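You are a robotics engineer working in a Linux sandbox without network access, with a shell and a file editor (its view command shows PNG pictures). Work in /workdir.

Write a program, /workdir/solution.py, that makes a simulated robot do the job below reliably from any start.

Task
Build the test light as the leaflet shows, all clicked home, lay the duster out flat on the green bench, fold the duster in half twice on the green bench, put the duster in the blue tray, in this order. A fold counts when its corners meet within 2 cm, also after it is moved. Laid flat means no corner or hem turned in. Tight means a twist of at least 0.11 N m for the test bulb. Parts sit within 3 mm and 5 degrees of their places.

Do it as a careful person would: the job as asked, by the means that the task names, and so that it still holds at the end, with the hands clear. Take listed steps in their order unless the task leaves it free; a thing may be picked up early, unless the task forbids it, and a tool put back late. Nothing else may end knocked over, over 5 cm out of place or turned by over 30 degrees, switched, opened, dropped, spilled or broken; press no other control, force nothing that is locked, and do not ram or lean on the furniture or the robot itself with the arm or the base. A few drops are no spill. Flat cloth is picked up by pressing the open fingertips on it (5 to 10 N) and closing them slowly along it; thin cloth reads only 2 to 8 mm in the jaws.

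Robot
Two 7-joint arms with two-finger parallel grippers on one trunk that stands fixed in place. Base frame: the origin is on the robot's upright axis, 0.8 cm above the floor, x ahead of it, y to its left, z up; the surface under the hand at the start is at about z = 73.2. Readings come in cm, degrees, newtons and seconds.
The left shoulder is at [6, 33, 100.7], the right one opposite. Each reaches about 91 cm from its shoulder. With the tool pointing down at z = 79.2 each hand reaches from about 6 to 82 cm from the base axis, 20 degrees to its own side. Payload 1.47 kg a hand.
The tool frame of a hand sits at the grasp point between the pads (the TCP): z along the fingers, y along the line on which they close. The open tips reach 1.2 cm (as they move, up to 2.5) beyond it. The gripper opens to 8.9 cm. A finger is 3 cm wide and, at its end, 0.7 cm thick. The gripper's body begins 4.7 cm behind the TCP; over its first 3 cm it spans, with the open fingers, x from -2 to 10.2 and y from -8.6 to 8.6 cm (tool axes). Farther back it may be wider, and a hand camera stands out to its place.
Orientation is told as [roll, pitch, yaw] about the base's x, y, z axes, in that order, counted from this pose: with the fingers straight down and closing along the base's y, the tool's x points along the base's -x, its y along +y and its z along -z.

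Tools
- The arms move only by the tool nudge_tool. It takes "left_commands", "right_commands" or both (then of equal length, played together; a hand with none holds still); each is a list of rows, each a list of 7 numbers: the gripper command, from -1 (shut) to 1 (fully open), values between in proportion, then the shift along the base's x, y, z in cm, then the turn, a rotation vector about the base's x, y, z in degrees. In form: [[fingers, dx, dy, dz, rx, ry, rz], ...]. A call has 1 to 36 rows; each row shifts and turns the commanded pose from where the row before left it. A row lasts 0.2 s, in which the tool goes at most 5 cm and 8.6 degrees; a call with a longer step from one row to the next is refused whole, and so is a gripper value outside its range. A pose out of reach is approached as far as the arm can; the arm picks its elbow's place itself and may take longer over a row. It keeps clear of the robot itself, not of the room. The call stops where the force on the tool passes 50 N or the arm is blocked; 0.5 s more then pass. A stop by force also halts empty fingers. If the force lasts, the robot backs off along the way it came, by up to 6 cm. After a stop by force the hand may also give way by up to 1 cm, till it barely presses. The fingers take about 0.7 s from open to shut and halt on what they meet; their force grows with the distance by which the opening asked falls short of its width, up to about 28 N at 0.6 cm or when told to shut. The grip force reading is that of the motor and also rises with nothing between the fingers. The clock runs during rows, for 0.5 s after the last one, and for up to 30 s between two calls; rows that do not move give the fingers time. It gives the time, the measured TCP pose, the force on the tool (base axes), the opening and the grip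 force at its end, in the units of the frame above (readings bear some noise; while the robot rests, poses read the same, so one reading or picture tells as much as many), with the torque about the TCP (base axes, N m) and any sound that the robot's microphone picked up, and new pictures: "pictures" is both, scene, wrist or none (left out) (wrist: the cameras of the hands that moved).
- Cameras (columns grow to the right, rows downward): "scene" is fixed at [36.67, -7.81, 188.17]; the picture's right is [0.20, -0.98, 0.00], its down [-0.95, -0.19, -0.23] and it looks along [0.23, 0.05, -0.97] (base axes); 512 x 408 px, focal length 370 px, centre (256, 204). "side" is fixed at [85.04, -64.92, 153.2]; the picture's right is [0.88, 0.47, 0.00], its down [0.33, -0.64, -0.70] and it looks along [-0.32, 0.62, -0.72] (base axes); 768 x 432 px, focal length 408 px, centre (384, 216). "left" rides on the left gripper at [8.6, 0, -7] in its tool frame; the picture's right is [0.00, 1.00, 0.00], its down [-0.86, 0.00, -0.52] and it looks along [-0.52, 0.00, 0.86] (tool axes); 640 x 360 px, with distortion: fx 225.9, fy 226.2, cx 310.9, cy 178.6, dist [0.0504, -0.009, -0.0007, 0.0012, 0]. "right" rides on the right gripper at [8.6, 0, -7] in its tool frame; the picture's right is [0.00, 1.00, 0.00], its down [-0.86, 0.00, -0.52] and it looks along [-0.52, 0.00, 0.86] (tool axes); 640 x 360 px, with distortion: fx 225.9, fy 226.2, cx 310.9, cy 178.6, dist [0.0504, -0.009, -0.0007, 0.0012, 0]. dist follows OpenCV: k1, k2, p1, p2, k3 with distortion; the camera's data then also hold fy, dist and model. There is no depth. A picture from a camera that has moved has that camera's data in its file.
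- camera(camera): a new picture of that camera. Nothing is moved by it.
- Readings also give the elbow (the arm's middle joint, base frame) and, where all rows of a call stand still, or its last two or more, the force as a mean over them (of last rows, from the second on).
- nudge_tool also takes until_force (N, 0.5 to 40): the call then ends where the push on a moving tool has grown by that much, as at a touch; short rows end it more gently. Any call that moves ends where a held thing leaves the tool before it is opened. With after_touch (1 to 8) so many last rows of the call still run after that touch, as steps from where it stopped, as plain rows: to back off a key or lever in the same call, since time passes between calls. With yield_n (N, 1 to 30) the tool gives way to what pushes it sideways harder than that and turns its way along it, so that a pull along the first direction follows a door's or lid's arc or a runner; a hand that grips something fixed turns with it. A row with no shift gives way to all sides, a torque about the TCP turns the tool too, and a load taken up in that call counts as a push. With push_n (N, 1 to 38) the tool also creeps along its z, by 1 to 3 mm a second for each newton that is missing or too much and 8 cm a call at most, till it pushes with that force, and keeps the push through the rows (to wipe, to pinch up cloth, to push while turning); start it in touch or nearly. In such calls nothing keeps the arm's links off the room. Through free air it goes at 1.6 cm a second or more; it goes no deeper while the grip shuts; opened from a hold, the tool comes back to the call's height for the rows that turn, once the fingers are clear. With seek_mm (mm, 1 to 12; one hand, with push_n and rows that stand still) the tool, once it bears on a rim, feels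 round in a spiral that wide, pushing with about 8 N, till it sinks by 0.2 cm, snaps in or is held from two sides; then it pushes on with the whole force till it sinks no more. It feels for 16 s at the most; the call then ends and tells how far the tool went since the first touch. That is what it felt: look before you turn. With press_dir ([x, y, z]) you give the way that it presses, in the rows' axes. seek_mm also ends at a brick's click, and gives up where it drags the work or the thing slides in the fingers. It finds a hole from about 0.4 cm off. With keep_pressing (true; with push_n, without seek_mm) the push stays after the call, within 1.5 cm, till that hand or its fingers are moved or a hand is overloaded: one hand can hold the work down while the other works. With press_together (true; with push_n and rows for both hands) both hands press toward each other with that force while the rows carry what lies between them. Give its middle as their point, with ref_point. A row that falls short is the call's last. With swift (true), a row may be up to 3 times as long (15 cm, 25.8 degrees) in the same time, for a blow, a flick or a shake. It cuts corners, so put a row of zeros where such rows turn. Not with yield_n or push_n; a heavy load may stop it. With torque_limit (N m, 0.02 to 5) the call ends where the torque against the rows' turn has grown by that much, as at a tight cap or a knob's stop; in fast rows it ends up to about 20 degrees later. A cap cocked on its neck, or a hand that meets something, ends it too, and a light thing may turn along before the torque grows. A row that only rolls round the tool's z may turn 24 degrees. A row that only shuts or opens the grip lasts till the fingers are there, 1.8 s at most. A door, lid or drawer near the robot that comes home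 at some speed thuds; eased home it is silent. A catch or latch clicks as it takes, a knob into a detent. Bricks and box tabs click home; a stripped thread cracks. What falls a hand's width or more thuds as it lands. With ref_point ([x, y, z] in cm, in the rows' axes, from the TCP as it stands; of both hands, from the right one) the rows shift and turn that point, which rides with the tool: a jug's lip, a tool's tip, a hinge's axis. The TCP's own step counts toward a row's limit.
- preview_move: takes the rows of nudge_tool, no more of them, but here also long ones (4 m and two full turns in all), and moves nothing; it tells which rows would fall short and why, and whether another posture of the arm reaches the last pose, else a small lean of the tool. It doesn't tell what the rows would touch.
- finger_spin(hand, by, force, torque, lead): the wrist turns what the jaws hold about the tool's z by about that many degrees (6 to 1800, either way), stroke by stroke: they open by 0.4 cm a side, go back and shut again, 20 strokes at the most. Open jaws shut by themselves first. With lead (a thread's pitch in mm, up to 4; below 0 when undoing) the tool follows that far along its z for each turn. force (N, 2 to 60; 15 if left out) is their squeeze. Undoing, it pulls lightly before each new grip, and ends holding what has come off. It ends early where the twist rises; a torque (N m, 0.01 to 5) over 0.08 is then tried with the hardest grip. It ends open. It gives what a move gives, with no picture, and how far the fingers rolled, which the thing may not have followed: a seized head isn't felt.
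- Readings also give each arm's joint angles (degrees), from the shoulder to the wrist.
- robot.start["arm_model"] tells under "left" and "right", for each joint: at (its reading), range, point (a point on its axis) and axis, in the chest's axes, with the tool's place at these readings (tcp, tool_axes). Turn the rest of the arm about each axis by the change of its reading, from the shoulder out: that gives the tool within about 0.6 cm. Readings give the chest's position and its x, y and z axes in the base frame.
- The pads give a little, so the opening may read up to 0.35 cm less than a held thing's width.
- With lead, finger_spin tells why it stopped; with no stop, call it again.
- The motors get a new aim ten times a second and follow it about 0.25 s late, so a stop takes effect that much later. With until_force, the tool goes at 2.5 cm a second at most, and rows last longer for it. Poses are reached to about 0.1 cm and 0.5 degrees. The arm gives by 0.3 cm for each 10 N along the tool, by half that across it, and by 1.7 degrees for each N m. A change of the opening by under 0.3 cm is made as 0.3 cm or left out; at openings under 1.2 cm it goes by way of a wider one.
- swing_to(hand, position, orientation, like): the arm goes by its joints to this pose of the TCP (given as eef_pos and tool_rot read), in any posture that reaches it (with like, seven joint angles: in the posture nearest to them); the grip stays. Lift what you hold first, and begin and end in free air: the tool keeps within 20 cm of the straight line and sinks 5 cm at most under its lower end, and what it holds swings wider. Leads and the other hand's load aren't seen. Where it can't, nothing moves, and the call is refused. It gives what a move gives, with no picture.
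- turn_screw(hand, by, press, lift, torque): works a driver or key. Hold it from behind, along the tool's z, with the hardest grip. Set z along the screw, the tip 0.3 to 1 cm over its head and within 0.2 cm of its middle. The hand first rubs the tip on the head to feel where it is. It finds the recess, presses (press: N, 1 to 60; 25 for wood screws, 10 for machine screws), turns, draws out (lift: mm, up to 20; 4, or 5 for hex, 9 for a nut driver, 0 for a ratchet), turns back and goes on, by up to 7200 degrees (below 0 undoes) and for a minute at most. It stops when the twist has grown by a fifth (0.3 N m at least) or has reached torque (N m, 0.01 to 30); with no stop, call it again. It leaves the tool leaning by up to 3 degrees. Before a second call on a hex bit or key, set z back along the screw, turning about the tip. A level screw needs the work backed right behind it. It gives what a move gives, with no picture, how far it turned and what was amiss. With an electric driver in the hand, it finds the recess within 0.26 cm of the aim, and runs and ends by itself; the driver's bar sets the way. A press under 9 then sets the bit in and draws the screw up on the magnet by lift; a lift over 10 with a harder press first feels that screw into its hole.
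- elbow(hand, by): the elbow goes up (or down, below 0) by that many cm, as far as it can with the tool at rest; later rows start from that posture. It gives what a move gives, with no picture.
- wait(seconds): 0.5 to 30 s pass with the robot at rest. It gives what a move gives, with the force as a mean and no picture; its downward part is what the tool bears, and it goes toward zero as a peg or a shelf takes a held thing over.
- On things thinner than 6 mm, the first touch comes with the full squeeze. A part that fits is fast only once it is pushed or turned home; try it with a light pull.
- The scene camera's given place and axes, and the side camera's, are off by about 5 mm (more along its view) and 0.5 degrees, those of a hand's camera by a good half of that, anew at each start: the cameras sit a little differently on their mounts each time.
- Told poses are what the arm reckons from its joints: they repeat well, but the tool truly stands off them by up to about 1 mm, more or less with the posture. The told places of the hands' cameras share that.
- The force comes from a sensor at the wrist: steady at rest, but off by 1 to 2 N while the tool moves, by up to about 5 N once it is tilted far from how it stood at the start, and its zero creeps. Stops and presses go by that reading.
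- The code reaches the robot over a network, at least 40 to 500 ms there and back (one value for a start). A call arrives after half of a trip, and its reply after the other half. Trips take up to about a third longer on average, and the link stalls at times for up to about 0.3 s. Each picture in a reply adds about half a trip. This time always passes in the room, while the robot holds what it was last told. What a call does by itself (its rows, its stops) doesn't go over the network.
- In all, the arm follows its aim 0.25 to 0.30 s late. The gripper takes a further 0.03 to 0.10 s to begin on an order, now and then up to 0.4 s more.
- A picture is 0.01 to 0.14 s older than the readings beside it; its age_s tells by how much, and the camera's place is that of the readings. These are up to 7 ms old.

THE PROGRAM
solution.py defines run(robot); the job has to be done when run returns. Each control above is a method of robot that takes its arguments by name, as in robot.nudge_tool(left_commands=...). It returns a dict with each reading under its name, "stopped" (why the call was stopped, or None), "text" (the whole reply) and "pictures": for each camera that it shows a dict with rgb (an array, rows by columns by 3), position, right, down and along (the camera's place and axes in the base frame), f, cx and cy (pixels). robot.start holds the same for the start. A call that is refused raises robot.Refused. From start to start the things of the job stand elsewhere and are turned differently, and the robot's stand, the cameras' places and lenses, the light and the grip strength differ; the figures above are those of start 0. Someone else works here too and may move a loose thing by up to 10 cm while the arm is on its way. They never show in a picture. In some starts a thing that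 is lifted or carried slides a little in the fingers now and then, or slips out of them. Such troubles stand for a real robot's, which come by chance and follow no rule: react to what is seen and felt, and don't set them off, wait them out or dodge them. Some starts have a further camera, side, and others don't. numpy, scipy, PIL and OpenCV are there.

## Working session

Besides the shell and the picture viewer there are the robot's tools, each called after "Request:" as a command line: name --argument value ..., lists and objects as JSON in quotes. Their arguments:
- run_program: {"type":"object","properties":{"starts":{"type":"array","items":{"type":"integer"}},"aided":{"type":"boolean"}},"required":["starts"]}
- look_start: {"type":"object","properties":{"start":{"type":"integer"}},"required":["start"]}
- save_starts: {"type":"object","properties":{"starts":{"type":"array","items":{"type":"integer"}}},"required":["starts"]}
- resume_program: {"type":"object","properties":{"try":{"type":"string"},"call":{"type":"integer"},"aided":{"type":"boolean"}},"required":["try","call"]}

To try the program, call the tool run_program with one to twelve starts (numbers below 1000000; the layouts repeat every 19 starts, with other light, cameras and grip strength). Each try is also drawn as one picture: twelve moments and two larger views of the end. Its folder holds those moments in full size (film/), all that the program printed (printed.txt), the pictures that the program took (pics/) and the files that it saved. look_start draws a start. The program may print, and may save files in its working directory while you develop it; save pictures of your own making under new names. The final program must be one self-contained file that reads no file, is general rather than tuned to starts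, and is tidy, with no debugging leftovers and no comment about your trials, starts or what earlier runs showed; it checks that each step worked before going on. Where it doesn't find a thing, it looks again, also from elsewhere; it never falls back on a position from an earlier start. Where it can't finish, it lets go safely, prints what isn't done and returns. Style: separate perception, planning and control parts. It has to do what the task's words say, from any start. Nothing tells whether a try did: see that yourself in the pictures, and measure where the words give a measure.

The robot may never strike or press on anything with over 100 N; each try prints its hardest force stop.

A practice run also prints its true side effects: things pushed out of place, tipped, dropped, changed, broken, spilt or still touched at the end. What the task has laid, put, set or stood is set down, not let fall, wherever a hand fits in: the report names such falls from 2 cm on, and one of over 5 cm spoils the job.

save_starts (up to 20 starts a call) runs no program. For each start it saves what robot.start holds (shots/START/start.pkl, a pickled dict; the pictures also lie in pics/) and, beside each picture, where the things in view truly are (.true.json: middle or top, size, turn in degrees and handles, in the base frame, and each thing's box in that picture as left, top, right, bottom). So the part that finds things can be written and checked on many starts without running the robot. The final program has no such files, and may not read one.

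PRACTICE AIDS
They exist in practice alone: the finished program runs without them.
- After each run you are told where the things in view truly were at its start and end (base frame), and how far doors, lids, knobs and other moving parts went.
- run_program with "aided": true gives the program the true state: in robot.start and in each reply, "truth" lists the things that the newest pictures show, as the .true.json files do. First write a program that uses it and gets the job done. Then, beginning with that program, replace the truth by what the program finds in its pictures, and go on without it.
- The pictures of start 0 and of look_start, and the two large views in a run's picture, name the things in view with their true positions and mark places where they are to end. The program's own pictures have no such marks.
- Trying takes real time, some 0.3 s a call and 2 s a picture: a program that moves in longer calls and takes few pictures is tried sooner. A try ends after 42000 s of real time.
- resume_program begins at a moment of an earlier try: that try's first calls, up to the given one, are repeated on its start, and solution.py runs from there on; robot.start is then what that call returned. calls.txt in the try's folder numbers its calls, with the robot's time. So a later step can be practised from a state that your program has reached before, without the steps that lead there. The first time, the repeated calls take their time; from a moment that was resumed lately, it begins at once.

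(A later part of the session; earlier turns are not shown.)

View /workdir/m.png

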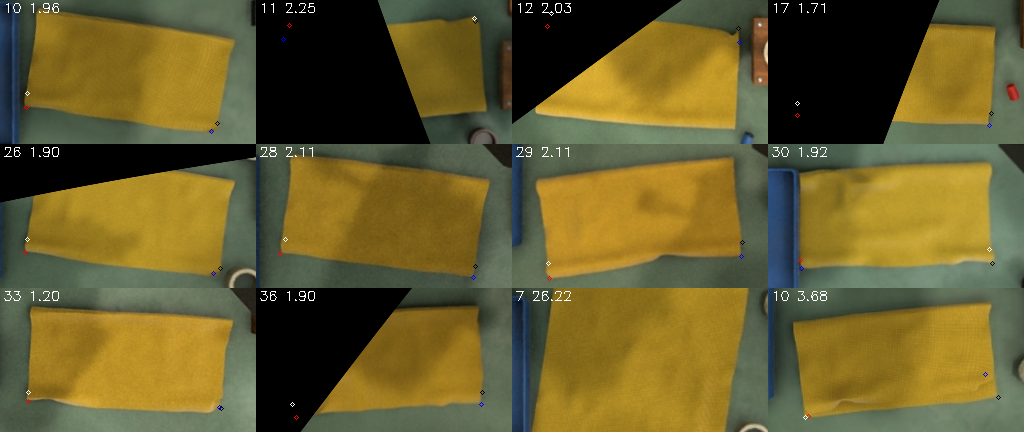

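```bash
cd /workdir && sed -n 1,30p src/10_models.py; grep -n "def skin" -A12 src/10_models.py; grep -n "def drum\|def ring\|def cyl" -A4 src/10_models.py; grep -n "TRAY" src/10_models.py; cat src/70_cell.py | sed -n 1,200p | grep -v '^$' | cut -c1-150; cat dev/ed.py
```

```text
# ======================================================================================
# Shapes of the gripper, the kit, the duster and the tray
# ======================================================================================

TIME_LIMIT = 2700  # Seconds on the robot's clock.
FULL_OPENING = 8.88
PAD_HALF_WIDTH = 1.55
ARM_STIFFNESS = 4.5e4  # N cm per radian, about the shoulder.
BOARD_SIZE = np.array([9.0, 18.0, 2.2])
RIM_TOP = 2.8
USUAL_BENCH_HEIGHT = 74
BULB_PITCH = 0.36
TIGHT_TWIST = 0.11  # N m.
DUSTER_SIDE = 27.4
SQUARE = np.array([[(-1, 1), (-1, -1)], [(1, 1), (1, -1)]]) * DUSTER_SIDE / 2
TUG_OPENING, TURN_OPENING, PLEAT_WIDTH = 1.5, 7.5, 6.5
HEM_RUN = 3.0  # How far the hands have gone when the lower hem of the hanging duster comes to rest.
PRESS_HEIGHT = 0.4  # From here the fingertips feel their way down onto the cloth.
TRAY_SIDE, TRAY_HEIGHT, TRAY_FLOOR = 20.0, 2.8, 0.4
CLUTTER_EDGE_HEIGHT, CLUTTER_HEIGHT = 3.6, 7
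LEAFLET_HEIGHT, LEAFLET_SLOPE = 28, 2.5
BACK_ROW = 44  # From this far behind the bench's front edge, things may rise as the leaflet does.


def tip_reach(opening):
    """How far the fingertips stand beyond the TCP."""
    return np.interp(opening, [0, 2.2, 3.3, 4.39, 5.5, 6.68, 7.8, 8.88], [2.5, 2.54, 2.48, 2.37, 2.2, 1.96, 1.63, 1.22])


def tips_at(point, rotation, opening=0.0):
70:def skin(pieces, step=0.4):
71-    """Points spread over the faces of convex pieces."""
72-    points = []
73-    for piece in pieces:
74-        count = int(length(np.ptp(piece, axis=0)) / step) + 1
75-        weights = np.array([(i, j, count - i - j) for i in range(count + 1) for j in range(count + 1 - i)]) / count
76-        points.append((weights @ piece[ConvexHull(piece).simplices]).reshape(-1, 3))
77-    points = np.concatenate(points)
78-    return points[np.unique(np.round(points / step), axis=0, return_index=True)[1]]
79-
80-
81-@dataclass(eq=False)
82-class Part:
19:TRAY_SIDE, TRAY_HEIGHT, TRAY_FLOOR = 20.0, 2.8, 0.4
139:TRAY = slab(TRAY_SIDE, TRAY_SIDE, 0, TRAY_HEIGHT)
140:TRAY_SKIN = skin(fence(TRAY_SIDE - 1, TRAY_SIDE - 1, 0.5, 0, TRAY_HEIGHT), 0.6)
class Workcell:
    """Both hands at the bench, with what they have seen of it. One hand works while the other is parked."""
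    def __init__(self, link):
        self.link = link
        self.left, self.right = self.hands = Hand(link, "left"), Hand(link, "right")
        self.scene, self.parked = None, []
    def other(self, hand):
        return self.right if hand is self.left else self.left
    def rounds(self, count):
        """Counts the rounds of a step, as long as there is time for the job."""
        for number in range(count):
            if self.link.reading["clock"] > TIME_LIMIT:
                raise Failure("the job takes too long")
            yield number
    def find_bench(self):
        """Finds the board roughly, which sets the work frame, and parks both hands."""
        for shift in ((0, 0, 0), (-6, 0, 4), (14, 0, 0)):
            for hand in self.hands if any(shift) else ():
                hand.move(shifted(hand.aim, shift))
            picture = self.link.call("camera", camera="scene")["pictures"]["scene"]
            views = [hand.view() for hand in self.hands] + [View(picture, View.told_pose(picture))]
            frame, share = find_board(views, (15, -65), (100, 65), USUAL_BENCH_HEIGHT + np.arange(-3, 4), range(-45, 46, 3), 0.5)
            if share > 0.45:
                break
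        else:
            raise Failure("the test light's board is nowhere to be seen")
        for hand, view in zip(self.hands, views):
            hand.frame, view.tool = frame, inverse(frame) @ view.tool
        for view in views:
            view.pose = inverse(frame) @ view.pose
        self.scene = Scene(views)
        for hand in (self.right, self.left):
            self.park(hand)
    def park(self, hand):
        if hand not in self.parked:
            space = self.scene.space()
            hand.travel(space, space.parking(hand))
            self.parked.append(hand)
    def use(self, hand):
        """Gets the other hand out of the way and this one ready."""
        self.park(self.other(hand))
        self.parked = [self.other(hand)]
        for attempt in range(3):
            if not hand.is_calibrated:
                try:
                    self.calibrate(hand, attempt)
                except Mishap as mishap:
                    print(f"Finding the board with the {hand.side} hand: {mishap}")
        if not hand.is_calibrated:
            raise Failure("the board can't be measured")
        return hand
    def look(self, hand, points, distance, direction=UP, roll=None):
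        """A view of the points through the hand's camera."""
        space = self.scene.space()
        hand.travel(space, space.viewpoint(hand, points, distance, direction, roll), FULL_OPENING)
        hand.rest()
        return hand.view()
    def calibrate(self, hand, attempt):
        """Measures the board's place for this hand, and its camera's mount, from two far and five near views."""
        top, outward = BOARD[1::2], hand.outward((0, 0)) + 50 * attempt
        views = [self.look(hand, top * [2, 1.5, 1], 29, roll=-40 + 30 * attempt)]
        board, share = find_board(views, (-22, -28), (22, 28), [0], range(-8, 9), 0.25)
        if share < 0.35:
            raise Mishap("the board isn't where it seemed to be")
        hand.frame, views[0].tool = hand.frame @ board, inverse(board) @ views[0].tool
        for distance, roll, side, slant in ((28, 40, 180, 0.35), (17, 110, 90, 0.5), (17, 55, 180, 0.5), (17, 0, 0, 0),
                                            (17, -55, -90, 0.5), (17, -110, 180, 0.5)):
            views.append(self.look(hand, top, distance, at_height(heading(outward + side) * slant, 1), roll))
        board, hand.mount = calibrate(views, hand.told_mount)
        hand.frame, hand.is_calibrated = hand.frame @ board, True
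        if not self.other(hand).is_calibrated:
            self.other(hand).frame = hand.frame
    def survey(self, hand, wide=False):
        """Looks the bench over for the loose parts and the clutter."""
        xs, ys = ((-13, 3, 18), (-26, -4, 18, 38)) if wide else ((-11, 12), (-9, 15))
        patches = [slab(20, 30, 0, 1) + (x, y, 0) for row, x in enumerate(xs) for y in ys[::1 - 2 * (row % 2)]]
        views = []
        for patch in patches:
            try:
                views.append(self.look(hand, patch, 27))
            except Mishap as mishap:
                print(f"Looking the bench over: {mishap}")
        if not views:
            raise Mishap("the bench can't be looked over")
        self.scene.update(views, (-30, ys[0] - 17), (xs[-1] + 12, ys[-1] + 17))
def sub(f,a,b,n=1):
    f='/workdir/src/'+f if not '/' in f else f
    import glob; f=glob.glob(f+'*')[0]
    s=open(f).read(); assert s.count(a)>=1,(f,a); open(f,'w').write(s.replace(a,b) if n==0 else s.replace(a,b,n))
def block(f,start,end,new):
    """replace from the line holding `start` up to (not including) the text `end` (None: end of file)"""
    import glob; f=glob.glob('/workdir/src/'+f+'*')[0]
    s=open(f).read(); i=s.index(start); j=len(s) if end is None else s.index(end,i+len(start)); open(f,'w').write(s[:i]+new+s[j:])
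```

```bash
cd /workdir && python - <<'EOF'
import sys; sys.path.insert(0,'dev'); from ed import *
sub('10',"TUG_OPENING, TURN_OPENING, PLEAT_WIDTH = 1.5, 7.5, 6.5\n","TUG_OPENING, TURN_OPENING, NIP_OPENING, RELEASE_OPENING = 1.5, 7.5, 3.2, 3.6\nNIP_DEPTH, NIP_INSET = 1.2, 1.6  # How far from the hem and from the side a corner is pinched.\nOVERHANG = 1.7  # How far a hem juts over the bench's front edge to be scooped up.\n")
sub('10',"TRAY = slab(","STAND = skin([box((0, -14, -31), (9.7, 14, -26.7)), slab(12, 12, -26.7, 6)], 1.5)  # An arm's foot, from its shoulder.\nTRAY = slab(")
sub('28',"def find_clutter(",'''def front_edge(views, rough):
    """Where the bench top begins, from those views that can't see the bench's front."""
    places = at_height(grid((rough - 3, -10), (rough + 3, 60), 0.1), 0)
    green = sum(view.sample(view.colours["green"], places) * (view.eye[0] > rough + 1) for view in views).sum(1)
    return places[np.argmax(np.convolve(green, [1, 1, 1, 0, -1, -1, -1], "valid")) + 3, 0, 0] if green.any() else rough


def find_clutter(''')
sub('28',"bench_extent(views)[0][0]","front_edge(views, self.low[0])")
sub('30',"    def is_seen_in(",'''    def ends(self, direction=(1, 0)):
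        """The middles of the side behind and of the side ahead."""
        return self.middle + np.outer(np.median(self.spans(direction), 0), self.axes(direction)[0])

    def is_seen_in(''')
sub('55',", margin=0.5, ease=None):",", margin=0.5):")
sub('55',"the hand leans further where that eases its reach: along `ease`, or else along its arm.","the hand leans along its arm where that eases its reach.")
sub('55',"    ease = heading(hand.outward(tips)) if ease is None else ease\n    leans = leans + easings[:, None, None] * ease * (","    leans = easings[:, None, None] * heading(hand.outward(tips)) * (")
sub('55'," leans=0.0,","")
sub('55',"for the whole way; `leans` adds a lean for each point.","for the whole way.")
block('55','def pinch_attitudes','def plan_tug','')
block('55','@dataclass\nclass Lay',None,'''def plan_turn(space, hand, middle, way, angles):
    """Poses that press on the duster's middle and slide it along the way, and the angle that they turn it by on the first leg."""
    tips = at_height([middle, middle, *way, way[-1]], [7] + [PRESS_HEIGHT] * (len(way) + 1) + [7])
    offers = []
    for angle, azimuth in itertools.product(angles, range(0, 360, 20)):
        azimuths = azimuth + angle * (np.arange(len(tips)) > 1)
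        if keeps_off_stops(hand, tips, azimuths):
            offers.append((tips_at(tips, np.array([attitude(one) for one in azimuths]), TURN_OPENING), angle))
    choice, _ = space.best(hand, [poses for poses, _ in offers], [abs(angle) / 30 for _, angle in offers], TURN_OPENING, 0.5)
    if choice is None:
        raise Mishap("there is no room to turn it")
    return offers[choice]


def keeps_off_stops(hand, places, azimuths):
    """Whether the wrist can follow the azimuths through the places without unwinding."""
    return np.ptp(np.round((azimuths - hand.outward(places)) / 360)) == 0


def easiest(plans):
    return min(filter(None, plans), key=lambda plan: plan.cost, default=None)


@dataclass
class Lay:
    """How both hands pinch up the open duster and lay it down in half. Each station has a pose for each hand."""

    stations: np.ndarray
    along: np.ndarray
    hem: np.ndarray
    cost: float


def plan_lay(scene, space, hands, held, free):
    """Both hands lift the duster by the `held` hem, lay its lower half down and bring that hem back over it. Or None."""
    along, left, pleat = unit((free - held).sum(0)), unit(held[0] - held[1]), NIP_DEPTH + NIP_OPENING / 2
    line, hang, land, best = held + NIP_DEPTH * unit(free - held), DUSTER_SIDE - pleat, HEM_RUN + pleat - 0.1, None
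    runs, heights = np.transpose([(0, hang + 2.8), (0, hang + 1.5), (4, hang - 0.8), (8, hang - 3.7), (15.5, hang - 12.5),
                                  (land, 2.3), (land, 0.5), (land + 4, 6)])
    attitudes = [(bearing(left), left * lean, abs(lean) / 4) for lean in (0, 7, -7, 14, -14, 21, -21, 28)]
    for start in (2, -1, 5, -4, 8, 11):
        swept = np.linspace(*line, 15)[:, None] + (start + np.arange(18)[:, None]) * along
        room = min(space.tree.query(at_height(swept, 0.5))[0].min(), swept[..., 0].min() - scene.low[0] - 1)
        stations, cost = [], abs(start - 2) / 6 + max(2 - room, 0) if room > 0.3 else np.inf
        for hand, inward, end in zip(hands, (-left, left), line):
            if cost < (best.cost if best else np.inf):
                tips = end + NIP_INSET * inward + np.outer([0, start / 3, *(start + runs)], along)
                poses, effort = cloth_poses(space, hand, at_height(tips, [PRESS_HEIGHT, 11, *heights]), attitudes, NIP_OPENING)
                stations, cost = stations + [poses], cost + effort
        if cost < (best.cost if best else np.inf):
            best = Lay(np.stack(stations, 1), along, line + (start + HEM_RUN) * along, cost)
    return best


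def plan_first_fold(scene, space, hands, corners):
    return easiest(plan_lay(scene, space, hands, *hems) for hems in (corners, corners[::-1]))


def folding_place(scene, hands):
    """Where between the board and the tray the open duster is easiest to fold, even if it lies a little askew."""
    space = scene.space()
    roomiest = np.array([scene.low[0] + 21, (BOARD_SIZE[1] / 2 + scene.tray[1, 3] - TRAY_SIDE / 2) / 2])
    best, lowest = roomiest, np.inf
    for offset in (0, -2, 3, -4, 6):
        place = roomiest + (offset, 0)
        if abs(offset) < lowest:
            lays = [plan_first_fold(scene, space, hands, SQUARE @ turn(UP * yaw)[:2, :2] + place) for yaw in (-8, 8)]
            cost = abs(offset) + sum(lay.cost if lay else 30 for lay in lays)
            if cost < lowest:
                best, lowest = place, cost
    return best


@dataclass
class Carry:
    """How a hand scoops up a hem at the bench's front edge, and lays the duster down from it.

    Its lower finger dips below the edge, meets the hem and turns it up, so that the fingers take all layers by their faces.
    A station gives that fingertip's run from the hem into the duster, its height, the fingers' lean and their opening.
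    """

    hand: object
    poses: np.ndarray
    openings: np.ndarray
    cost: float

    SCOOP = [(-0.8, 5, 20, 8.8), (-0.8, -2, 20, 8.8), (OVERHANG - 0.3, -2, 20, 8.8), (OVERHANG - 0.3, 1.3, 20, 8.8),
             (2.9, 1.3, 10, 1.3), (3.4, 1.3, 10, 0), (3.5, 1.4, 10, 0), (5.4, 5, 0, 0), (9, 9.5, 0, 0)]

    @staticmethod
    def landing(lean):
        return [(8.3, 8.8, 0.7 * lean, 0), (4.3, 5, lean, 0), (2.3, 2.5, lean, 0), (2.1, 1, lean, 0), (0.9, 1, lean, 1.3),
                (-1.2, 1, lean, RELEASE_OPENING), (-0.5, 7, lean / 2, RELEASE_OPENING)]


def hem_poses(hem, along, azimuth, stations):
    """The tool poses for stations of a carry; from its hem, the duster lies in the direction `along`."""
    runs, heights, leans, openings = np.transpose(stations)[..., None]
    rotations = np.array([attitude(azimuth, lean * along) for lean in leans])
    across = rotations[:, :, 1] * np.sign(rotations[0, :2, 1] @ along)
    return tips_at(hem + runs * at_height(along, 0) + heights * UP + across * openings / 2, rotations, openings)


def plan_carry(scene, hands, carriers, ends, lift, landings):
    """The easiest carry by one of the carriers, or None. `lift` lists the stations between the scoop and the highest point.

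    Each landing offers a place for the hem, the direction in which the duster is to lie from there, and the hand's swivel.
    """
    stands = [apply(inverse(hand.frame), STAND + hand.arm.shoulder) for hand in hands]
    space, along, carries = scene.space(more=stands), unit(ends[1] - ends[0]), []
    hem, rise = np.array([scene.low[0] - OVERHANG, ends[0, 1], 0]), Carry.SCOOP + lift
    for hand, azimuth in itertools.product(carriers, bearing(along) + (90, -90)):
        scoop = hem_poses(hem, along, azimuth, rise)
        if not keeps_off_stops(hand, scoop[:, :3, 3], azimuth):
            continue
        _, cost = space.best(hand, [scoop], [0], FULL_OPENING, 0.3)
        for place, way, swivel in landings if cost < np.inf else ():
            leans = np.array([28, 22, 16, 10])
            falls = [lift[::-1] + Carry.landing(lean) for lean in leans]
            options = [hem_poses(place, way, azimuth + swivel, fall) for fall in falls]
            choice, total = space.best(hand, options, cost + abs(swivel) / 90 + (28 - leans) ** 2 / 60, RELEASE_OPENING, 0.3)
            if choice is not None and keeps_off_stops(hand, options[choice][:, :3, 3], azimuth + swivel):
                carries.append(Carry(hand, np.concatenate([scoop, options[choice]]), np.array(rise + falls[choice])[:, 3], total))
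    return easiest(carries)


def plan_second_fold(scene, hands, ends):
    """One hand takes the strip's near end over to its far end."""
    return plan_carry(scene, hands, hands, ends, [(DUSTER_SIDE / 2, 10.5, 0, 0)],
                      [(at_height(ends[1], 0), unit(ends[0] - ends[1]), 0)])


def plan_stow(scene, hands, ends):
    """The hand beside the tray lifts the folded duster, and lays it in the tray with its crease first."""
    ways, size = heading(bearing(scene.tray[:3, 0]) + np.arange(0, 360, 90)), DUSTER_SIDE / 2
    landings = [(at_height(scene.tray[:2, 3] - (size / 2 - 1) * way, TRAY_FLOOR), way, wrap(bearing(way) - bearing(ends[1] - ends[0])))
                for way in ways]
    return plan_carry(scene, hands, hands[:1], ends, [(size, 13, 0, 0), (size, 17, 0, 0)], landings)


def scooping_place(scene, hands, plan, size):
    """Where at the front edge the plan is easiest to carry out, for a duster of that length, even if it lies a little aside."""
    space, ys, costs = scene.space(), np.arange(0, scene.tray[1, 3], 2), []
    places = np.stack([np.full_like(ys, scene.low[0] - OVERHANG + size / 2), ys], 1)
    body = grid((-size / 2, -DUSTER_SIDE / 4), (size / 2, DUSTER_SIDE / 4), 1)
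    for place in places:
        is_free = space.tree.query(at_height(place + body, 0.5))[0].min() > 0.7
        carry = is_free and plan(scene, hands, place + np.outer((-size / 2, size / 2), (1, 0)))
        costs.append(carry.cost if carry else 40 if is_free else 100)
    return places[1 + np.argmin(np.convolve(costs + np.abs(ys - ys.mean()) / 8, (1, 3, 1), "valid"))]


''')
sub('28',"def space(self, without=(), board=True):","def space(self, without=(), board=True, more=()):")
sub('28',"[self.clutter] + things","[self.clutter, *more] + things")
sub('60','''    def fingers(self, *openings, slide=(0, 0, 0), **options):
        """Drives the fingers through the openings, a row each. The hands slide by so much for each cm that they open."""
        for hand in self.hands if any(slide) else ():
            hand.commanded = None
        shifts = np.outer(np.diff([self.hands[0].asked, *openings]), slide)
        return self.play([[hand.row(np.eye(4), pose_of(shift), opening) for hand in self.hands]
                          for opening, shift in zip(openings, shifts)], **options)
''','''    def fingers(self, *openings, **options):
        """Drives the fingers through the openings, a row each."""
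        return self.play([[hand.row(np.eye(4), np.eye(4), opening) for hand in self.hands] for opening in openings], **options)
''')
sub('60','    def nudge(self','''    def glide(self, poses, openings, step):
        """Moves straight through the poses, while the fingers pass smoothly through an opening for each."""
        path, widths = [self.aim], [self.asked]
        for pose, opening in zip(poses, openings):
            leg = self.way(path[-1], pose, step, max(abs(opening - widths[-1]) / 1.3, 1))
            path, widths = path + leg, widths + list(np.linspace(widths[-1], opening, len(leg) + 1)[1:])
        self.commanded = self.frame @ path[-1]
        stop = Team(self).play([[self.row(*leg)] for leg in zip(path, path[1:], widths[1:])])
        if stop or length((self.pose - path[-1])[:3, 3]) > 1:
            raise Mishap(stop or "the arm falls short")

    def nudge(self''')
block('80','    def fold_first(',None,'''    def fold_first(self, duster):
        """Folds the flat duster with both hands, or drags it toward its place if they can't do that where it is.

        The duster is swung along briskly as it lands, so that its lower end trails.
        """
        lay = plan_first_fold(self.scene, self.scene.space(), self.cell.hands, duster.corners())
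        if not lay:
            goals = self.place + self.TUGS * DUSTER_SIDE / 2
            lags = [goal @ way - (duster.points @ way).max() for goal, way in zip(goals, self.TUGS)]
            return self.tug(duster, self.TUGS[np.argmax(lags)], goals[np.argmax(lags)])
        team = self.pinch(duster, lay)
        team.move(*lay.stations[1:4], step=2.5)
        team.move(*lay.stations[4:6], step=4.99)
        team.move(lay.stations[6], step=1.8)
        over, down, clear = pose_of(at_height(self.find_hem(team, lay), 0)) @ lay.stations[7:]
        team.move(over, down, step=1.5)
        self.folds.append(lay.along)
        self.last_seen = lay.hem.mean(0) + lay.along * DUSTER_SIDE / 4
        team.fingers(1.3, 2.5, 4, 5.5, 5.8)
        team.move(raised(down, 3), step=1.5)
        pats = [shifted(down, at_height(run * lay.along, rise)) for run in (3, 1.5, 0) for rise in (2, 0.3, -0.25, -0.26, 2)]
        team.move(*pats, clear, opening=1.3, step=1.5)

    def pinch(self, duster, lay):
        """Pinches up a corner with each hand."""
        space, team, self.cell.parked = self.scene.space(), Team(*self.cell.hands), []
        for hand, pose in zip(team.hands, lay.stations[0]):
            hand.travel(space, raised(pose, 5), NIP_OPENING)
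        self.check_unmoved(self.hand, duster)
        team.move(lay.stations[0], step=2.5)
        team.fingers(NIP_OPENING, NIP_OPENING, *np.linspace(NIP_OPENING, 1.3, 7), 0, 0, push=6)
        if not all(0.1 < hand.opening < 1.3 for hand in team.hands):
            team.fingers(1.3, 2.5, 4, 4)
            raise Mishap("it can't be pinched")
        return team

    def find_hem(self, team, lay):
        """How far off the plan the hem that is on the bench lies, for each hand."""
        self.hand.rest()
        outline = Outline.find([hand.view() for hand in team.hands], "yellow", 0.15, lay.hem.min(0) - 12, lay.hem.max(0) + 12)
        corners = [outline and outline.corner_near(place, unit(place - lay.hem.mean(0)) - lay.along) for place in lay.hem]
        if any(corner is None for corner in corners):
            raise Mishap("it doesn't lie as it should")
        offsets = corners - lay.hem
        share = 1 - 2 * NIP_INSET / DUSTER_SIDE
        return offsets.mean(0) + np.outer((offsets - offsets.mean(0)) @ lay.along, lay.along) * share

    def fold_second(self, duster):
        lengthwise = duster.axes(self.folds[0])[1]
        if self.carry(duster, plan_second_fold, [lengthwise, -lengthwise]):
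            self.folds.append(-duster.axes()[0])
            self.last_seen = duster.middle - self.folds[1] * DUSTER_SIDE / 4

    def stow(self, duster):
        if self.carry(duster, plan_stow, [duster.axes(fold)[0] for fold in self.folds]):
            self.last_seen = self.scene.tray[:2, 3]

    def carry(self, duster, plan, ways):
        """Scoops up the duster and lays it down by the plan, and tells whether it did.

        For that it has to jut over the front edge, with one of the ways pointing to the back. Else it is dragged there first.
        """
        angles, ends = -bearing(ways), duster.ends()
        is_ready = np.abs(angles).min() < 5 and abs(self.scene.low[0] - OVERHANG + 0.2 - ends[0, 0]) < 0.45
        carry = is_ready and plan(self.scene, self.cell.hands, ends)
        if not carry:
            space, size = self.scene.space(), length(np.subtract(*duster.ends(ways[0])))
            place = scooping_place(self.scene, self.cell.hands, plan, size)
            way = [(place[0] + 2.5, self.place[1]), place + (2.5, 0), place][2 * int(np.abs(angles).min() < 10):]
            poses, angle = plan_turn(space, self.hand, duster.middle, way, angles)
            self.drag(space, poses, TURN_OPENING)
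            self.folds, self.last_seen = [heading(bearing(fold) + angle) for fold in self.folds], place
            return False
        hand, scooped = self.cell.use(carry.hand), len(Carry.SCOOP) - 1
        hand.travel(self.scene.space(), carry.poses[0], carry.openings[0])
        self.check_unmoved(hand, duster)
        hand.move(carry.poses[1], step=2)
        hand.glide(carry.poses[2:scooped], carry.openings[2:scooped], 0.8)
        if hand.opening < 0.1:
            raise Mishap("its hem wasn't caught")
        hand.glide(carry.poses[scooped:-5], carry.openings[scooped:-5], 1.8)
        hand.glide(carry.poses[-5:], carry.openings[-5:], 1.2)
        return True


''')
s=open('dev/trace.py').read(); s=s[:s.index("ORDER=[np")]+'''ORDER=[np.arange(4)]; CUR=[None]; SHOT=[lambda f,tag:0]
def rel(f,tag):
    lay=f.lay; c=np.mean([apply(h.pose,[0,0,2.45]) for h in f.cell.hands],0); C=corners(f.hand.frame); a=lay.along
    log(' ',tag,'#%d'%_N[0],'al',*((C-c)[:,:2]@a).round(1),'ac',*((C-c)[:,:2]@[-a[1],a[0]]).round(1),'z',*C[:,2].round(1))
_p=Folder.pinch
def pinch(f,d,lay,*a):
    f.lay=lay; t=_p(f,d,lay,*a); rel(f,'pinch%s%s'%([h.opening for h in t.hands],[int(180.5-tilt_of(p)) for p in lay.stations[0]])); return t
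Folder.pinch=pinch
def hemlog(f,x,t,lay,*a): rel(f,'hem%s%s'%(x.round(1).tolist(),[h.opening for h in t.hands])); SHOT[0](f,'hem')
after(Folder,'find_hem',hemlog)
def glided(h,x,P,W,step):
    C=corners(h.frame); p=apply(h.pose,[0,0,2.45])
    if step<1: log('  scoop #%d'%_N[0],h.side,h.opening,'y%.0f'%p[1],'z',*np.sort(C[:,2])[::-1].round(1)[:(C[:,2]>1).sum()]); cv2.imwrite('shot%03d_scoop.png'%_N[0],cv2.resize(h.view().rgb[60:360,110:510,::-1],(267,200),interpolation=cv2.INTER_AREA))
    if step>1.5: log('  land',h.opening,'lean%d'%(180.5-tilt_of(h.pose)))
after(Hand,'glide',glided)
after(Link,'call',lambda L,r,n,**k:n=='nudge_tool' and 'short' in r['text'] and log('   #%d'%_N[0],'SHORT',extra(r)[:300]))
'''
s=s.replace("C[getattr(f,'order',range(4)) if n>1 else range(4),:2]","C[:,:2]").replace("d.middle.round(1),more)","d.middle.round(1),more,*(['oh%.1f/%.1f'%(f.scene.low[0]-d.ends()[0,0],-22.5-np.sort(C[:,0])[1])] if n and d.ends()[0,0]<-22 else []))")
open('dev/trace.py','w').write(s)
s=open('dev/fold0.py').read(); s=s[:s.index("if __name__")]+'''if __name__=='__main__':
  for k in map(int,sys.argv[1:]):
    C,S=setup(k); sp=S.space(); out=[]; m=np.array([-6,27.])
    for plan,size,angs in ((plan_second_fold,27.2,(90,-90)),(plan_stow,13.6,(90,180))):
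        t=time.time(); p=scooping_place(S,C.hands,plan,size); o=['y%.0f %.0fs'%(p[1],time.time()-t)]
        for dy,yaw in ((0,0),(.7,3),(-.7,-3)):
            c=plan(S,C.hands,p+(0,dy)+np.outer((-size/2,size/2),heading(yaw))); o.append('---' if not c else '%s%+d/%d:%.1f'%(c.hand.side[0],np.sign(azimuth_and_lean(c.poses[0])[0]),180.5-tilt_of(c.poses[-2]),c.cost))
        for a in (angs,np.negative(angs)):
            try: o.append('%d'%plan_turn(sp,C.left,m,[(p[0]+2.5,27),p+(2.5,0),p],a)[1])
            except Mishap: o.append('NOTURN')
        m=p+(6.8,0); out.append(' '.join(o))
    print('%2d'%k,' | '.join(out),flush=True)
'''
open('dev/fold0.py','w').write(s)
EOF
./f0.sh
```

```text
 0 y24 0s l-1/22:2.2 l-1/22:2.0 l-1/22:2.4 90 -90 | y22 1s l-1/22:3.2 l-1/22:3.3 l-1/22:3.3 90 -90
 1 y26 0s --- --- --- -90 -90 | y26 0s --- --- --- NOTURN NOTURN
 2 y18 0s r+1/10:6.6 --- r+1/10:5.7 90 90 | y4 1s l-1/16:3.9 l-1/16:3.9 l-1/16:3.9 90 -90
 3 y26 0s --- --- --- 90 -90 | y26 1s --- --- --- 90 -90
 4 y20 0s l-1/28:0.9 l-1/28:0.8 r+1/22:0.9 90 -90 | y18 1s l-1/16:4.2 l-1/16:4.2 l-1/16:4.2 90 -90
 5 y20 0s r+1/22:0.7 r+1/22:1.4 r+1/28:0.4 -90 -90 | y6 1s l-1/16:4.8 l-1/16:4.8 l-1/16:4.8 90 -90
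 6 y20 0s l-1/28:1.1 l-1/28:1.0 l-1/28:1.6 90 -90 | y16 1s l-1/16:4.4 l-1/16:4.4 l-1/16:4.4 90 -90
 7 y20 0s r+1/22:1.3 r+1/22:2.4 r+1/22:0.8 -90 -90 | y26 1s --- --- --- NOTURN NOTURN
 8 y18 0s l-1/28:1.8 l-1/28:1.7 l-1/28:3.7 90 90 | y10 1s l-1/16:3.9 l-1/16:3.9 l-1/16:3.9 90 -90
 9 y32 0s l+1/22:3.2 l+1/22:3.4 l+1/22:2.9 90 -90 | y18 1s l-1/22:5.1 l-1/22:5.0 l-1/22:5.1 90 -90
10 y22 0s l-1/22:2.2 l-1/22:2.1 l-1/22:2.3 90 -90 | y18 1s l-1/22:3.3 l-1/22:3.4 l-1/22:3.4 90 -90
11 y20 0s r+1/22:1.2 l-1/22:1.6 r+1/22:0.7 90 -90 | y16 1s l-1/22:2.8 l-1/22:2.8 l-1/22:2.8 90 -90
12 y20 0s l-1/28:0.7 l-1/28:0.6 l-1/28:1.2 90 90 | y26 1s --- --- --- NOTURN NOTURN
13 y26 0s --- --- --- 90 90 | y8 1s l-1/16:3.6 l-1/16:3.6 l-1/16:3.6 90 -90
14 y28 1s l-1/22:1.3 l-1/22:1.2 l-1/22:1.5 90 -90 | y26 1s l-1/22:2.8 l-1/22:2.9 l-1/22:2.9 90 -90
15 y24 0s l-1/22:3.0 l-1/22:2.7 l-1/22:3.3 90 -90 | y24 1s l-1/22:3.6 l-1/22:3.6 l-1/22:3.7 90 -90
16 y26 0s --- --- --- 90 90 | y2 0s l-1/16:6.0 l-1/16:6.1 l-1/16:6.0 NOTURN NOTURN
17 y26 0s l-1/22:1.7 l-1/22:1.6 l-1/22:2.0 90 -90 | y24 1s l-1/22:2.8 l-1/22:2.8 l-1/22:2.8 90 -90
18 y28 1s l-1/22:3.2 l-1/22:2.6 l-1/16:3.4 90 -90 | y26 1s l-1/22:2.7 l-1/22:2.8 l-1/22:2.8 90 -90
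```

```bash
cd /workdir && cat > dev/v.py <<'EOF'
def exp(robot):
    f=begin(robot,'101_start10/c12'); h=f.hand; S=h.shoulder; a=heading(0)
    for ang in (-70,60):
        P=lambda r:hem_poses(at_height(S[:2]+heading(ang)*r+(9,0),0),a,90*np.sign(ang),[(0,4,20,8.8)])[0]
        h.travel(f.scene.space(),hem_poses(at_height(S[:2]+heading(ang/3)*40,0),a,90*np.sign(ang),[(0,14,0,8.8)])[0])
        for r in (26,22,19,17,15,13)[2*(ang>0):]:
            h.move(P(r),step=2); log(r,h.read('joint angles').round(),h.arm.solve(h.frame@P(r)[None])[0][0].round(),length((h.pose-P(r))[:3,3]).round(1))
        h.move(shifted(h.pose,[20,0,8]))
EOF
./b.sh
```

```text
(no output)
```

Request:
resume_program --try "101_start10" --call 142 --aided true

```text
start 10: the program ran to its end; ended at 321 s after 18 calls; force stops 0; side effects: none; picture: runs/112_start10/film.png
truly, at the start (base frame, cm): skirt ring middle [42.9, -14.4, 73.9], turned -165.0 degrees; bulb holder middle [73.3, -5.7, 75.0], turned 55.0 degrees; test bulb middle [46.6, 0.5, 75.0], turned 160.0 degrees; switch module middle [69.5, -13.2, 74.2], turned 115.0 degrees; fuse bridge middle [62.4, 3.1, 73.7], turned 36.0 degrees; pilot neon middle [49.5, -9.0, 73.7], turned 156.0 degrees; probe terminal middle [60.5, -23.7, 73.7], turned 92.0 degrees; duster middle [54.9, 20.9, 74.7], its own corners [[49.1, 29.4, 73.1], [50.1, 19.6, 73.2], [55.7, 14.1, 75.4], [60.2, 25.5, 73.1]], 30% lying open; green bench top [65.2, -29.4, 73.0], turned -98.0 degrees; blue tray top [61.2, 45.5, 73.4], turned -98.0 degrees; solder reel middle [50.1, -39.3, 77.4], turned -98.0 degrees; folded beige shorts middle [46.5, -41.3, 75.4], turned -97.0 degrees; folded beige shorts middle [44.5, -42.5, 73.8],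 turned -100.0 degrees; leaflet middle [89.4, -8.0, 86.3], turned -93.0 degrees; red tape middle [42.4, -46.7, 77.2], turned -98.0 degrees; dish middle [67.5, -47.9, 74.1], turned -98.0 degrees
truly, at the end (base frame, cm): skirt ring middle [42.9, -14.4, 73.9], turned -165.0 degrees; bulb holder middle [73.3, -5.7, 75.0], turned 55.0 degrees; test bulb middle [47.5, -0.3, 75.0], turned -90.0 degrees; switch module middle [69.5, -13.2, 74.2], turned 115.0 degrees; fuse bridge middle [63.0, 1.5, 73.7], turned 1.0 degrees; pilot neon middle [49.5, -9.0, 73.7], turned 156.0 degrees; probe terminal middle [60.5, -23.7, 73.7], turned 92.0 degrees; duster middle [53.8, 20.6, 73.2], its own corners [[68.1, 25.7, 73.2], [40.9, 28.1, 73.3], [40.9, 28.4, 73.1], [68.1, 25.6, 73.1]], 51% lying open; green bench top [65.2, -29.4, 73.0], turned -98.0 degrees; blue tray top [61.2, 45.5, 73.4], turned -98.0 degrees; blue tray middle [61.2, 45.5, 74.4], turned -98.0 degrees; red tape middle [42.4, -46.7, 77.2], turned -98.0 degrees; folded beige shorts middle [46.5, -41.3, 75.4], turned -97.0 degrees; solder reel middle [50.1, -39.3, 77.4], turned -98.0 degrees; folded beige shorts middle [44.5, -42.5, 73.8], turned -100.0 degrees; dish middle [67.5, -47.9, 74.1], turned -98.0 degrees
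```

```bash
cd /workdir && ./lg.sh 112 20 230
```

```text
26  26. -14. 36. 166. -33. 15. -6.  58. -10. 1. 164. -50. 20. 7. 0.2
22  34. -22. 27. 174. -25. 14. -13.  54. -19. 2. 172. -49. 19. 2. 0.1
19  40. -29. 21. 180. -22. 16. -18.  51. -27. 2. 178. -45. 19. -4. 0.1
17  64. -34. -18. 181. -58. 27. 1.  51. -33. 1. 183. -40. 20. -9. 0.1
 #6 SHORT left hand out of reach approached as far as the arm can: row 1 row 1: the arm would meet the robots body; short by 1.9 cm and 0.0 degrees
15  66. -34. -20. 181. -60. 28. 2.  51. -42. 0. 188. -35. 23. -16. 1.8
 #7 SHORT left hand out of reach approached as far as the arm can: row 1 row 1: the arm would meet the robots body; short by 1.9 cm and 0.0 degrees
13  66. -34. -20. 181. -60. 28. 2.  51. -55. -1. 193. -29. 31. -24. 3.8
19  -8. -27. -35. 180. 0. 10. 40. -24. -23. -3. 177. 47. 14. 10. 0.0
17  -2. -36. -60. 180. -50. 17. 71. -24. -29. -3. 181. 42. 15. 16. 0.1
15  5. -65. -81. 181. -81. 45. 88. -24. -37. -1. 186. 36. 17. 23. 0.1
 #13 SHORT left hand out of reach approached as far as the arm can: row 1 row 1: joint 4 at its end 1 is at the shoulder; short by 2.0 cm and 0.0 degrees
13  6. -65. -81. 181. -81. 45. 88. -25. -48. 0. 191. 30. 23. 31. 2.1
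```

```bash
cd /workdir && python - <<'EOF'
import sys; sys.path.insert(0,'dev'); from ed import *
sub('40',"joints[:, 3] < 168","joints[:, 3] < 177")
sub('45',"172 - joints[:, 3]","179 - joints[:, 3]")
block('55','    hand: object\n    poses','def scooping_place','''    hand: object
    poses: np.ndarray
    openings: np.ndarray
    hem: np.ndarray
    cost: float

    SCOOP = [(-0.8, 5, 20, 8.8), (-0.8, -2, 20, 8.8), (OVERHANG - 0.3, -2, 20, 8.8), (OVERHANG - 0.3, 1.3, 20, 8.8),
             (2.9, 1.3, 10, 1.3), (3.4, 1.3, 10, 0), (3.5, 1.4, 10, 0)]

    @staticmethod
    def landing(lean):
        return [(8.3, 8.8, 0.8 * lean, 0), (4.3, 5, lean, 0), (2.3, 2.5, lean, 0), (2.1, 1, lean, 0), (0.9, 1, lean, 1.3),
                (-1.2, 1, lean, RELEASE_OPENING), (-0.5, 7, 0.7 * lean, RELEASE_OPENING)]


def hem_poses(hem, along, azimuth, stations):
    """The tool poses for stations of a carry; from its hem, the duster lies in the direction `along`."""
    runs, heights, leans, openings = np.transpose(stations)[..., None]
    rotations = np.array([attitude(azimuth, lean * along) for lean in leans])
    across = rotations[:, :, 1] * np.sign(rotations[0, :2, 1] @ along)
    return tips_at(hem + runs * at_height(along, 0) + heights * UP + across * openings / 2, rotations, openings)


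def plan_carry(scene, hands, carriers, ends, rise, fall, landings, cost=0.0):
    """The easiest carry by one of the carriers, or None. The runs and heights of `rise` and `fall` lead from scoop to landing.

    Each landing offers a place for the hem, the direction in which the duster is to lie from there, and the hand's swivel.
    """
    space = scene.space(more=[apply(inverse(hand.frame), STAND + hand.arm.shoulder) for hand in hands])
    hem, along = np.array([scene.low[0] - OVERHANG, ends[0, 1], 0]), unit(ends[1] - ends[0])
    leans, rise, carries = np.array([30, 24, 18, 12]), Carry.SCOOP + [(*station, 0, 0) for station in rise], []
    falls = [[(*station, 0.6 * lean, 0) for station in fall] + Carry.landing(lean) for lean in leans]
    for hand, azimuth in itertools.product(carriers, bearing(along) + (90, -90)):
        scoop = hem_poses(hem, along, azimuth, rise)
        _, effort = space.best(hand, [scoop], [cost], FULL_OPENING, 0.3)
        if effort == np.inf or not keeps_off_stops(hand, scoop[:, :3, 3], azimuth):
            continue
        for place, way, swivel in landings:
            options = [hem_poses(place, way, azimuth + swivel, stations) for stations in falls]
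            costs = effort + abs(wrap(swivel)) / 90 + (30 - leans) ** 2 / 50
            choice, total = space.best(hand, options, costs, RELEASE_OPENING, 0.2, 0.5)
            if choice is not None and keeps_off_stops(hand, options[choice][:, :3, 3], azimuth + swivel):
                openings = np.array(rise + falls[choice])[:, 3]
                carries.append(Carry(hand, np.concatenate([scoop, options[choice]]), openings, place[:2], total))
    return easiest(carries)


def plan_second_fold(scene, hands, ends):
    """One hand takes the strip's near end over to its far end. If that is far off, it draws the strip nearer as it rises."""
    back = unit(ends[0] - ends[1])
    return easiest(plan_carry(scene, hands, hands, ends, [(5.4 - pull / 2, 5), (8.5 - pull, 10), (13.7 - pull, 10.5)], [],
                              [(at_height(ends[1] + pull * back, 0), back, 0)], pull / 4) for pull in (0, 4.5, 9))


def plan_stow(scene, hands, ends):
    """The hand beside the tray lifts the folded duster, and lays it in the tray with its crease first, either side up."""
    ways, size = heading(bearing(scene.tray[:3, 0]) + np.arange(0, 360, 90)), DUSTER_SIDE / 2
    landings = [(at_height(scene.tray[:2, 3] - (size / 2 - 1.3) * way, TRAY_FLOOR), way, bearing(way) - bearing(ends[1] - ends[0]) + over)
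                for way in ways for over in (0, 180)]
    return plan_carry(scene, hands, hands[:1], ends, [(5.4, 5), (9, 10), (size, 17)], [(size, 17), (size, 13)], landings)


''')
block('28','    def update_tray','    def space','''    def update_tray(self, views):
        outline = Outline.find(views, "blue", TRAY_HEIGHT, (self.low[0], 0), self.high + 3)
        middle, sides, yaw = cv2.minAreaRect(outline.points.astype(np.float32)) if outline else (0, 0, 0)
        if np.abs(np.subtract(sides, TRAY_SIDE)).max() > 2:
            raise Mishap("the tray isn't seen")
        self.tray = pose_of(at_height(middle, 0), turn(UP * yaw))

    def update_duster_side(self, views):
        """Finds the tray, the front edge of the bench, and the clutter apart from the duster."""
        self.update_tray(views)
        self.low[0] = front_edge(views, self.low[0])
        self.clutter = find_clutter(views, self.pieces() + [apply(self.tray, TRAY)], self.low, self.high, ("green", "yellow"))

''')
sub('80',"self.scene.update_tray(views)","self.scene.update_duster_side(views)")
sub('80','''                elif not self.is_in_tray(duster.points):
                    self.stow(duster)
                else:
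                    return
''','''                else:
                    self.find_tray()
                    if self.is_in_tray(duster.points):
                        return
                    self.stow(duster)
''')
sub('80','    def finish(self):','''    def find_tray(self):
        """Looks for the tray where it was, and else all over."""
        try:
            self.scene.update_tray([self.cell.look(self.hand, apply(self.scene.tray, TRAY * 1.15), 32)])
        except Mishap:
            self.survey()

    def finish(self):''')
block('80','    def find_hem','    def fold_second','''    def find_hem(self, hands, places, outward):
        """How far the corners of the hem that is on the bench lie from their planned places."""
        hands[0].rest()
        outline = Outline.find([hand.view() for hand in hands], "yellow", 0.15, places.min(0) - 12, places.max(0) + 12)
        corners = [outline and outline.corner_near(place, unit(place - places.mean(0)) + outward) for place in places]
        if any(corner is None for corner in corners):
            raise Mishap("it doesn't lie as it should")
        return corners - places

''')
sub('80','''        over, down, clear = pose_of(at_height(self.find_hem(team, lay), 0)) @ lay.stations[7:]
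''','''        offsets = self.find_hem(team.hands, lay.hem, -lay.along)
        skews = np.outer((offsets - offsets.mean(0)) @ lay.along, lay.along) * (1 - 2 * NIP_INSET / DUSTER_SIDE)
        over, down, clear = pose_of(at_height(offsets.mean(0) + skews, 0)) @ lay.stations[7:]
''')
block('80','    def fold_second',None,'''    def fold_second(self, duster):
        lengthwise, (along, left) = duster.axes(self.folds[0])[1], duster.axes()
        carry = self.scoop(duster, plan_second_fold, [lengthwise, -lengthwise])
        if carry:
            offset = self.find_hem([carry.hand], carry.hem + np.outer((1, -1), left) * DUSTER_SIDE / 4, along).mean(0)
            self.folds.append(-along)
            self.last_seen = carry.hem - along * DUSTER_SIDE / 4
            self.land(carry, offset)

    def stow(self, duster):
        carry = self.scoop(duster, plan_stow, [duster.axes(fold)[0] for fold in self.folds])
        if carry:
            self.last_seen = self.scene.tray[:2, 3]
            self.land(carry, (0, 0))

    def scoop(self, duster, plan, ways):
        """Lifts the duster by a hem that juts over the front edge, and returns the carry that is under way.

        One of the ways has to point to the back for that. Else the duster is only dragged into place.
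        """
        angles, ends, shut = -bearing(ways), duster.ends(), len(Carry.SCOOP)
        is_ready = np.abs(angles).min() < 5 and abs(self.scene.low[0] - OVERHANG + 0.2 - ends[0, 0]) < 0.45
        carry = is_ready and plan(self.scene, self.cell.hands, ends)
        if not carry:
            return self.bring_to_edge(duster, plan, angles)
        hand = self.cell.use(carry.hand)
        hand.travel(self.scene.space(), carry.poses[0], carry.openings[0])
        self.check_unmoved(hand, duster)
        hand.move(carry.poses[1], step=2)
        hand.glide(carry.poses[2:shut], carry.openings[2:shut], 0.8)
        if hand.opening < 0.1:
            raise Mishap("its hem wasn't caught")
        hand.move(*carry.poses[shut:shut + 3], step=1.8)
        return carry

    def bring_to_edge(self, duster, plan, angles):
        """Turns the duster by one of the angles where there is room for that, and slides it to the front edge."""
        space, size = self.scene.space(), length(np.subtract(*duster.ends(heading(-angles[0]))))
        place = scooping_place(self.scene, self.cell.hands, plan, size)
        way = [place] if np.abs(angles).min() < 10 else [(place[0] + 4, self.place[1]), place + (3, 0), place]
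        poses, angle = plan_turn(space, self.hand, duster.middle, way, angles)
        self.drag(space, poses, TURN_OPENING)
        self.folds, self.last_seen = [heading(bearing(fold) + angle) for fold in self.folds], place

    def land(self, carry, offset):
        top = len(Carry.SCOOP) + 3
        poses, openings = shifted(carry.poses[top:], at_height(offset, 0)), carry.openings[top:]
        carry.hand.glide(poses[:-5], openings[:-5], 1.8)
        carry.hand.glide(poses[-5:], openings[-5:], 1.2)


''')
s=open('dev/trace.py').read()
s=s.replace("def hemlog(f,x,t,lay,*a): rel(f,'hem%s%s'%(x.round(1).tolist(),[h.opening for h in t.hands])); SHOT[0](f,'hem')","def hemlog(f,x,hs,P,o): rel(f,'hem%s%s'%(x.round(1).tolist(),[h.opening for h in hs])) if len(hs)>1 else log('  end x%.0f'%P[0,0],x.round(1).tolist())")
open('dev/trace.py','w').write(s)
s=open('dev/fold0.py').read().replace("[(p[0]+2.5,27),p+(2.5,0),p]","[(p[0]+4,27),p+(3,0),p]").replace("%s%+d/%d:%.1f'%(c.hand.side[0],np.sign(azimuth_and_lean(c.poses[0])[0]),","%s%+d%s/%d:%.1f'%(c.hand.side[0],np.sign(azimuth_and_lean(c.poses[0])[0]),'' if dy else c.hem.round().astype(int),")
open('dev/fold0.py','w').write(s)
EOF
./f0.sh
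```

```text
 0 y26 1s l-1[-2 26]/30:1.9 l-1/24:1.8 l-1/30:2.0 90 -90 | y26 2s l-1[-9 55]/24:2.2 l-1/24:2.2 l-1/24:2.2 90 -90
 1 y36 1s l+1[ 3 36]/30:1.7 l+1/30:1.7 l+1/30:1.6 -90 -90 | y36 0s l+1[ 3 55]/24:4.4 l+1/24:4.3 l+1/24:4.4 90 -90
 2 y20 1s r+1[-6 20]/24:4.1 r+1/18:5.6 r+1/24:3.3 90 -90 | y8 1s l-1[ 3 55]/30:0.7 l-1/30:0.8 l-1/30:0.8 90 -90
 3 y28 1s l+1[-6 28]/18:6.1 l+1/18:6.0 l+1/18:6.2 90 -90 | y26 3s l-1[-9 55]/30:1.1 l-1/30:1.1 l-1/30:1.1 90 -90
 4 y24 1s l-1[ 3 24]/30:0.8 l-1/30:0.7 l-1/30:0.9 90 -90 | y22 2s l-1[ 3 55]/30:0.8 l-1/30:0.9 l-1/30:0.9 90 -90
 5 y20 1s r+1[ 3 20]/24:1.1 r+1/30:1.6 r+1/24:0.7 -90 -90 | y10 1s l-1[ 3 55]/30:0.7 l-1/30:0.7 l-1/30:0.7 90 -90
 6 y20 1s l-1[ 3 20]/30:0.4 l-1/30:0.4 l-1/30:0.5 90 -90 | y20 2s l-1[ 3 55]/30:0.8 l-1/30:0.8 l-1/30:0.8 90 -90
 7 y20 1s r+1[-2 20]/30:1.5 r+1/24:1.8 r+1/30:1.2 90 -90 | y16 1s l-1[ 3 55]/30:0.4 l-1/30:0.4 l-1/30:0.4 90 -90
 8 y20 1s l-1[ 3 20]/30:1.2 l-1/30:1.2 l-1/30:1.3 90 -90 | y16 1s l-1[ 3 55]/30:0.9 l-1/30:1.0 l-1/30:0.9 90 -90
 9 y28 2s l+1[-2 28]/30:2.5 l+1/30:2.5 l+1/30:2.4 90 -90 | y28 3s l-1[-9 55]/24:2.4 l-1/24:2.4 l-1/24:2.4 90 -90
10 y26 1s l-1[ 3 26]/24:2.0 l-1/24:1.8 l-1/24:2.1 90 -90 | y24 3s l-1[-9 55]/24:2.8 l-1/24:2.8 l-1/24:2.9 90 -90
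11 y24 1s l-1[ 3 24]/24:1.6 l-1/24:1.5 l-1/24:1.7 90 -90 | y24 2s l-1[ 3 55]/24:1.6 l-1/24:1.6 l-1/24:1.6 90 -90
12 y20 1s l-1[ 3 20]/30:0.2 l-1/30:0.2 l-1/30:0.2 90 -90 | y18 1s l-1[ 3 55]/30:0.4 l-1/30:0.4 l-1/30:0.4 90 -90
13 y20 1s l-1[ 3 20]/30:1.6 l-1/30:1.5 l-1/30:1.6 90 -90 | y14 1s l-1[ 3 55]/30:0.9 l-1/30:1.0 l-1/30:0.9 90 -90
14 y28 1s l-1[-2 28]/30:1.3 l-1/24:1.0 l-1/30:1.4 90 -90 | y26 2s l-1[ 3 55]/30:0.4 l-1/30:0.4 l-1/30:0.4 90 -90
15 y26 2s l-1[-2 26]/30:2.3 l-1/30:2.2 l+1/30:2.4 90 -90 | y26 3s l-1[-9 55]/24:1.9 l-1/24:1.9 l-1/24:2.0 90 -90
16 y26 1s --- --- --- 90 90 | y2 1s l-1[ 3 55]/30:0.7 l-1/30:0.7 l-1/30:0.7 90 -90
17 y26 1s l-1[-2 26]/30:1.5 l-1/24:1.3 l-1/30:1.6 90 -90 | y26 2s l-1[ 3 55]/24:1.1 l-1/24:1.1 l-1/24:1.1 90 -90
18 y26 1s l-1[-2 26]/24:2.0 l-1/24:2.0 l-1/24:2.1 90 -90 | y26 2s l-1[-9 55]/24:0.9 l-1/24:1.0 l-1/24:1.0 90 -90
```

```bash
cd /workdir && cat > /tmp/dbg.py <<'EOF'
import sys; sys.path.insert(0,'dev'); from fold0 import *
for k in (16,2):
  C,S=setup(k); sp=S.space(more=[apply(inverse(h.frame),STAND+h.arm.shoulder) for h in C.hands]); a=heading(0)
  for h,az,y in ((C.right,90,17),(C.right,90,19),(C.left,-90,17)):
    P=hem_poses(np.array([-24.2,y,0]),a,az,Carry.SCOOP[:6]+[(1,5,0,0),(-.5,10,0,0)]); Q=hem_poses(np.array([-6,y,0]),-a,az,Carry.landing(18))[2:]
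    J=h.arm.solve(h.frame@P)[0]
    print(k,h.side,y,'gap',*sp.clearance(P,8.88).round(1),'j4',*J[:,3].astype(int),'j7',J[:,6].astype(int)[[0,-1]],'land',*sp.strain(h,Q).round(1))
EOF
python /tmp/dbg.py
```

```text
16 right 17 gap 2.9 2.6 2.6 3.0 3.0 3.0 3.0 3.0 j4 106 106 103 104 102 102 98 98 j7 [ -7 -29] land inf inf inf inf inf
16 right 19 gap 1.8 1.7 2.6 3.0 3.0 3.0 3.0 3.0 j4 101 101 98 99 97 97 93 93 j7 [ -8 -28] land inf inf inf inf inf
16 left 17 gap 2.3 2.3 2.6 3.0 3.0 3.0 3.0 3.0 j4 186 174 171 181 182 182 177 174 j7 [-21 -45] land 0.0 0.0 0.0 0.0 0.0
2 right 17 gap 3.0 2.6 2.6 3.0 3.0 3.0 3.0 3.0 j4 116 116 114 115 114 114 112 111 j7 [  4 -20] land 0.0 0.0 0.0 0.0 0.0
2 right 19 gap 3.0 2.6 2.6 3.0 3.0 3.0 3.0 3.0 j4 111 111 110 110 110 110 107 106 j7 [  4 -19] land 0.0 0.0 0.0 0.0 0.0
2 left 17 gap 3.0 2.6 2.6 3.0 3.0 3.0 3.0 3.0 j4 173 161 158 165 169 169 165 164 j7 [-20 -53] land 0.0 0.0 0.0 0.0 0.0
```

```bash
cd /workdir && python - <<'EOF'
import sys; sys.path.insert(0,'dev'); from ed import *
sub('55',"pull / 4) for pull in (0, 4.5, 9))","pull ** 2 / 30) for pull in (0, 5, 9, 13))")
sub('55',"[30, 24, 18, 12]","[30, 24, 18, 12, 6]")
EOF
cat > dev/v.py <<'EOF'
LIMIT[0]=1500; RESUME={10:'074_start10/c101'}
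EOF
./build.sh; python dev/fold0.py 16 3; ./build.sh dev/trace.py dev/x1.py dev/v.py
```

```text
16 y20 1s r+1[-10  20]/6:17.6 r+1/6:17.7 r+1/12:14.3 -90 -90 | y2 1s l-1[ 3 55]/30:0.7 l-1/30:0.7 l-1/30:0.7 90 -90
 3 y28 2s l+1[-6 28]/18:6.5 l+1/18:6.4 l+1/18:6.6 90 -90 | y26 3s l-1[-9 55]/30:1.1 l-1/30:1.1 l-1/30:1.1 90 -90
```

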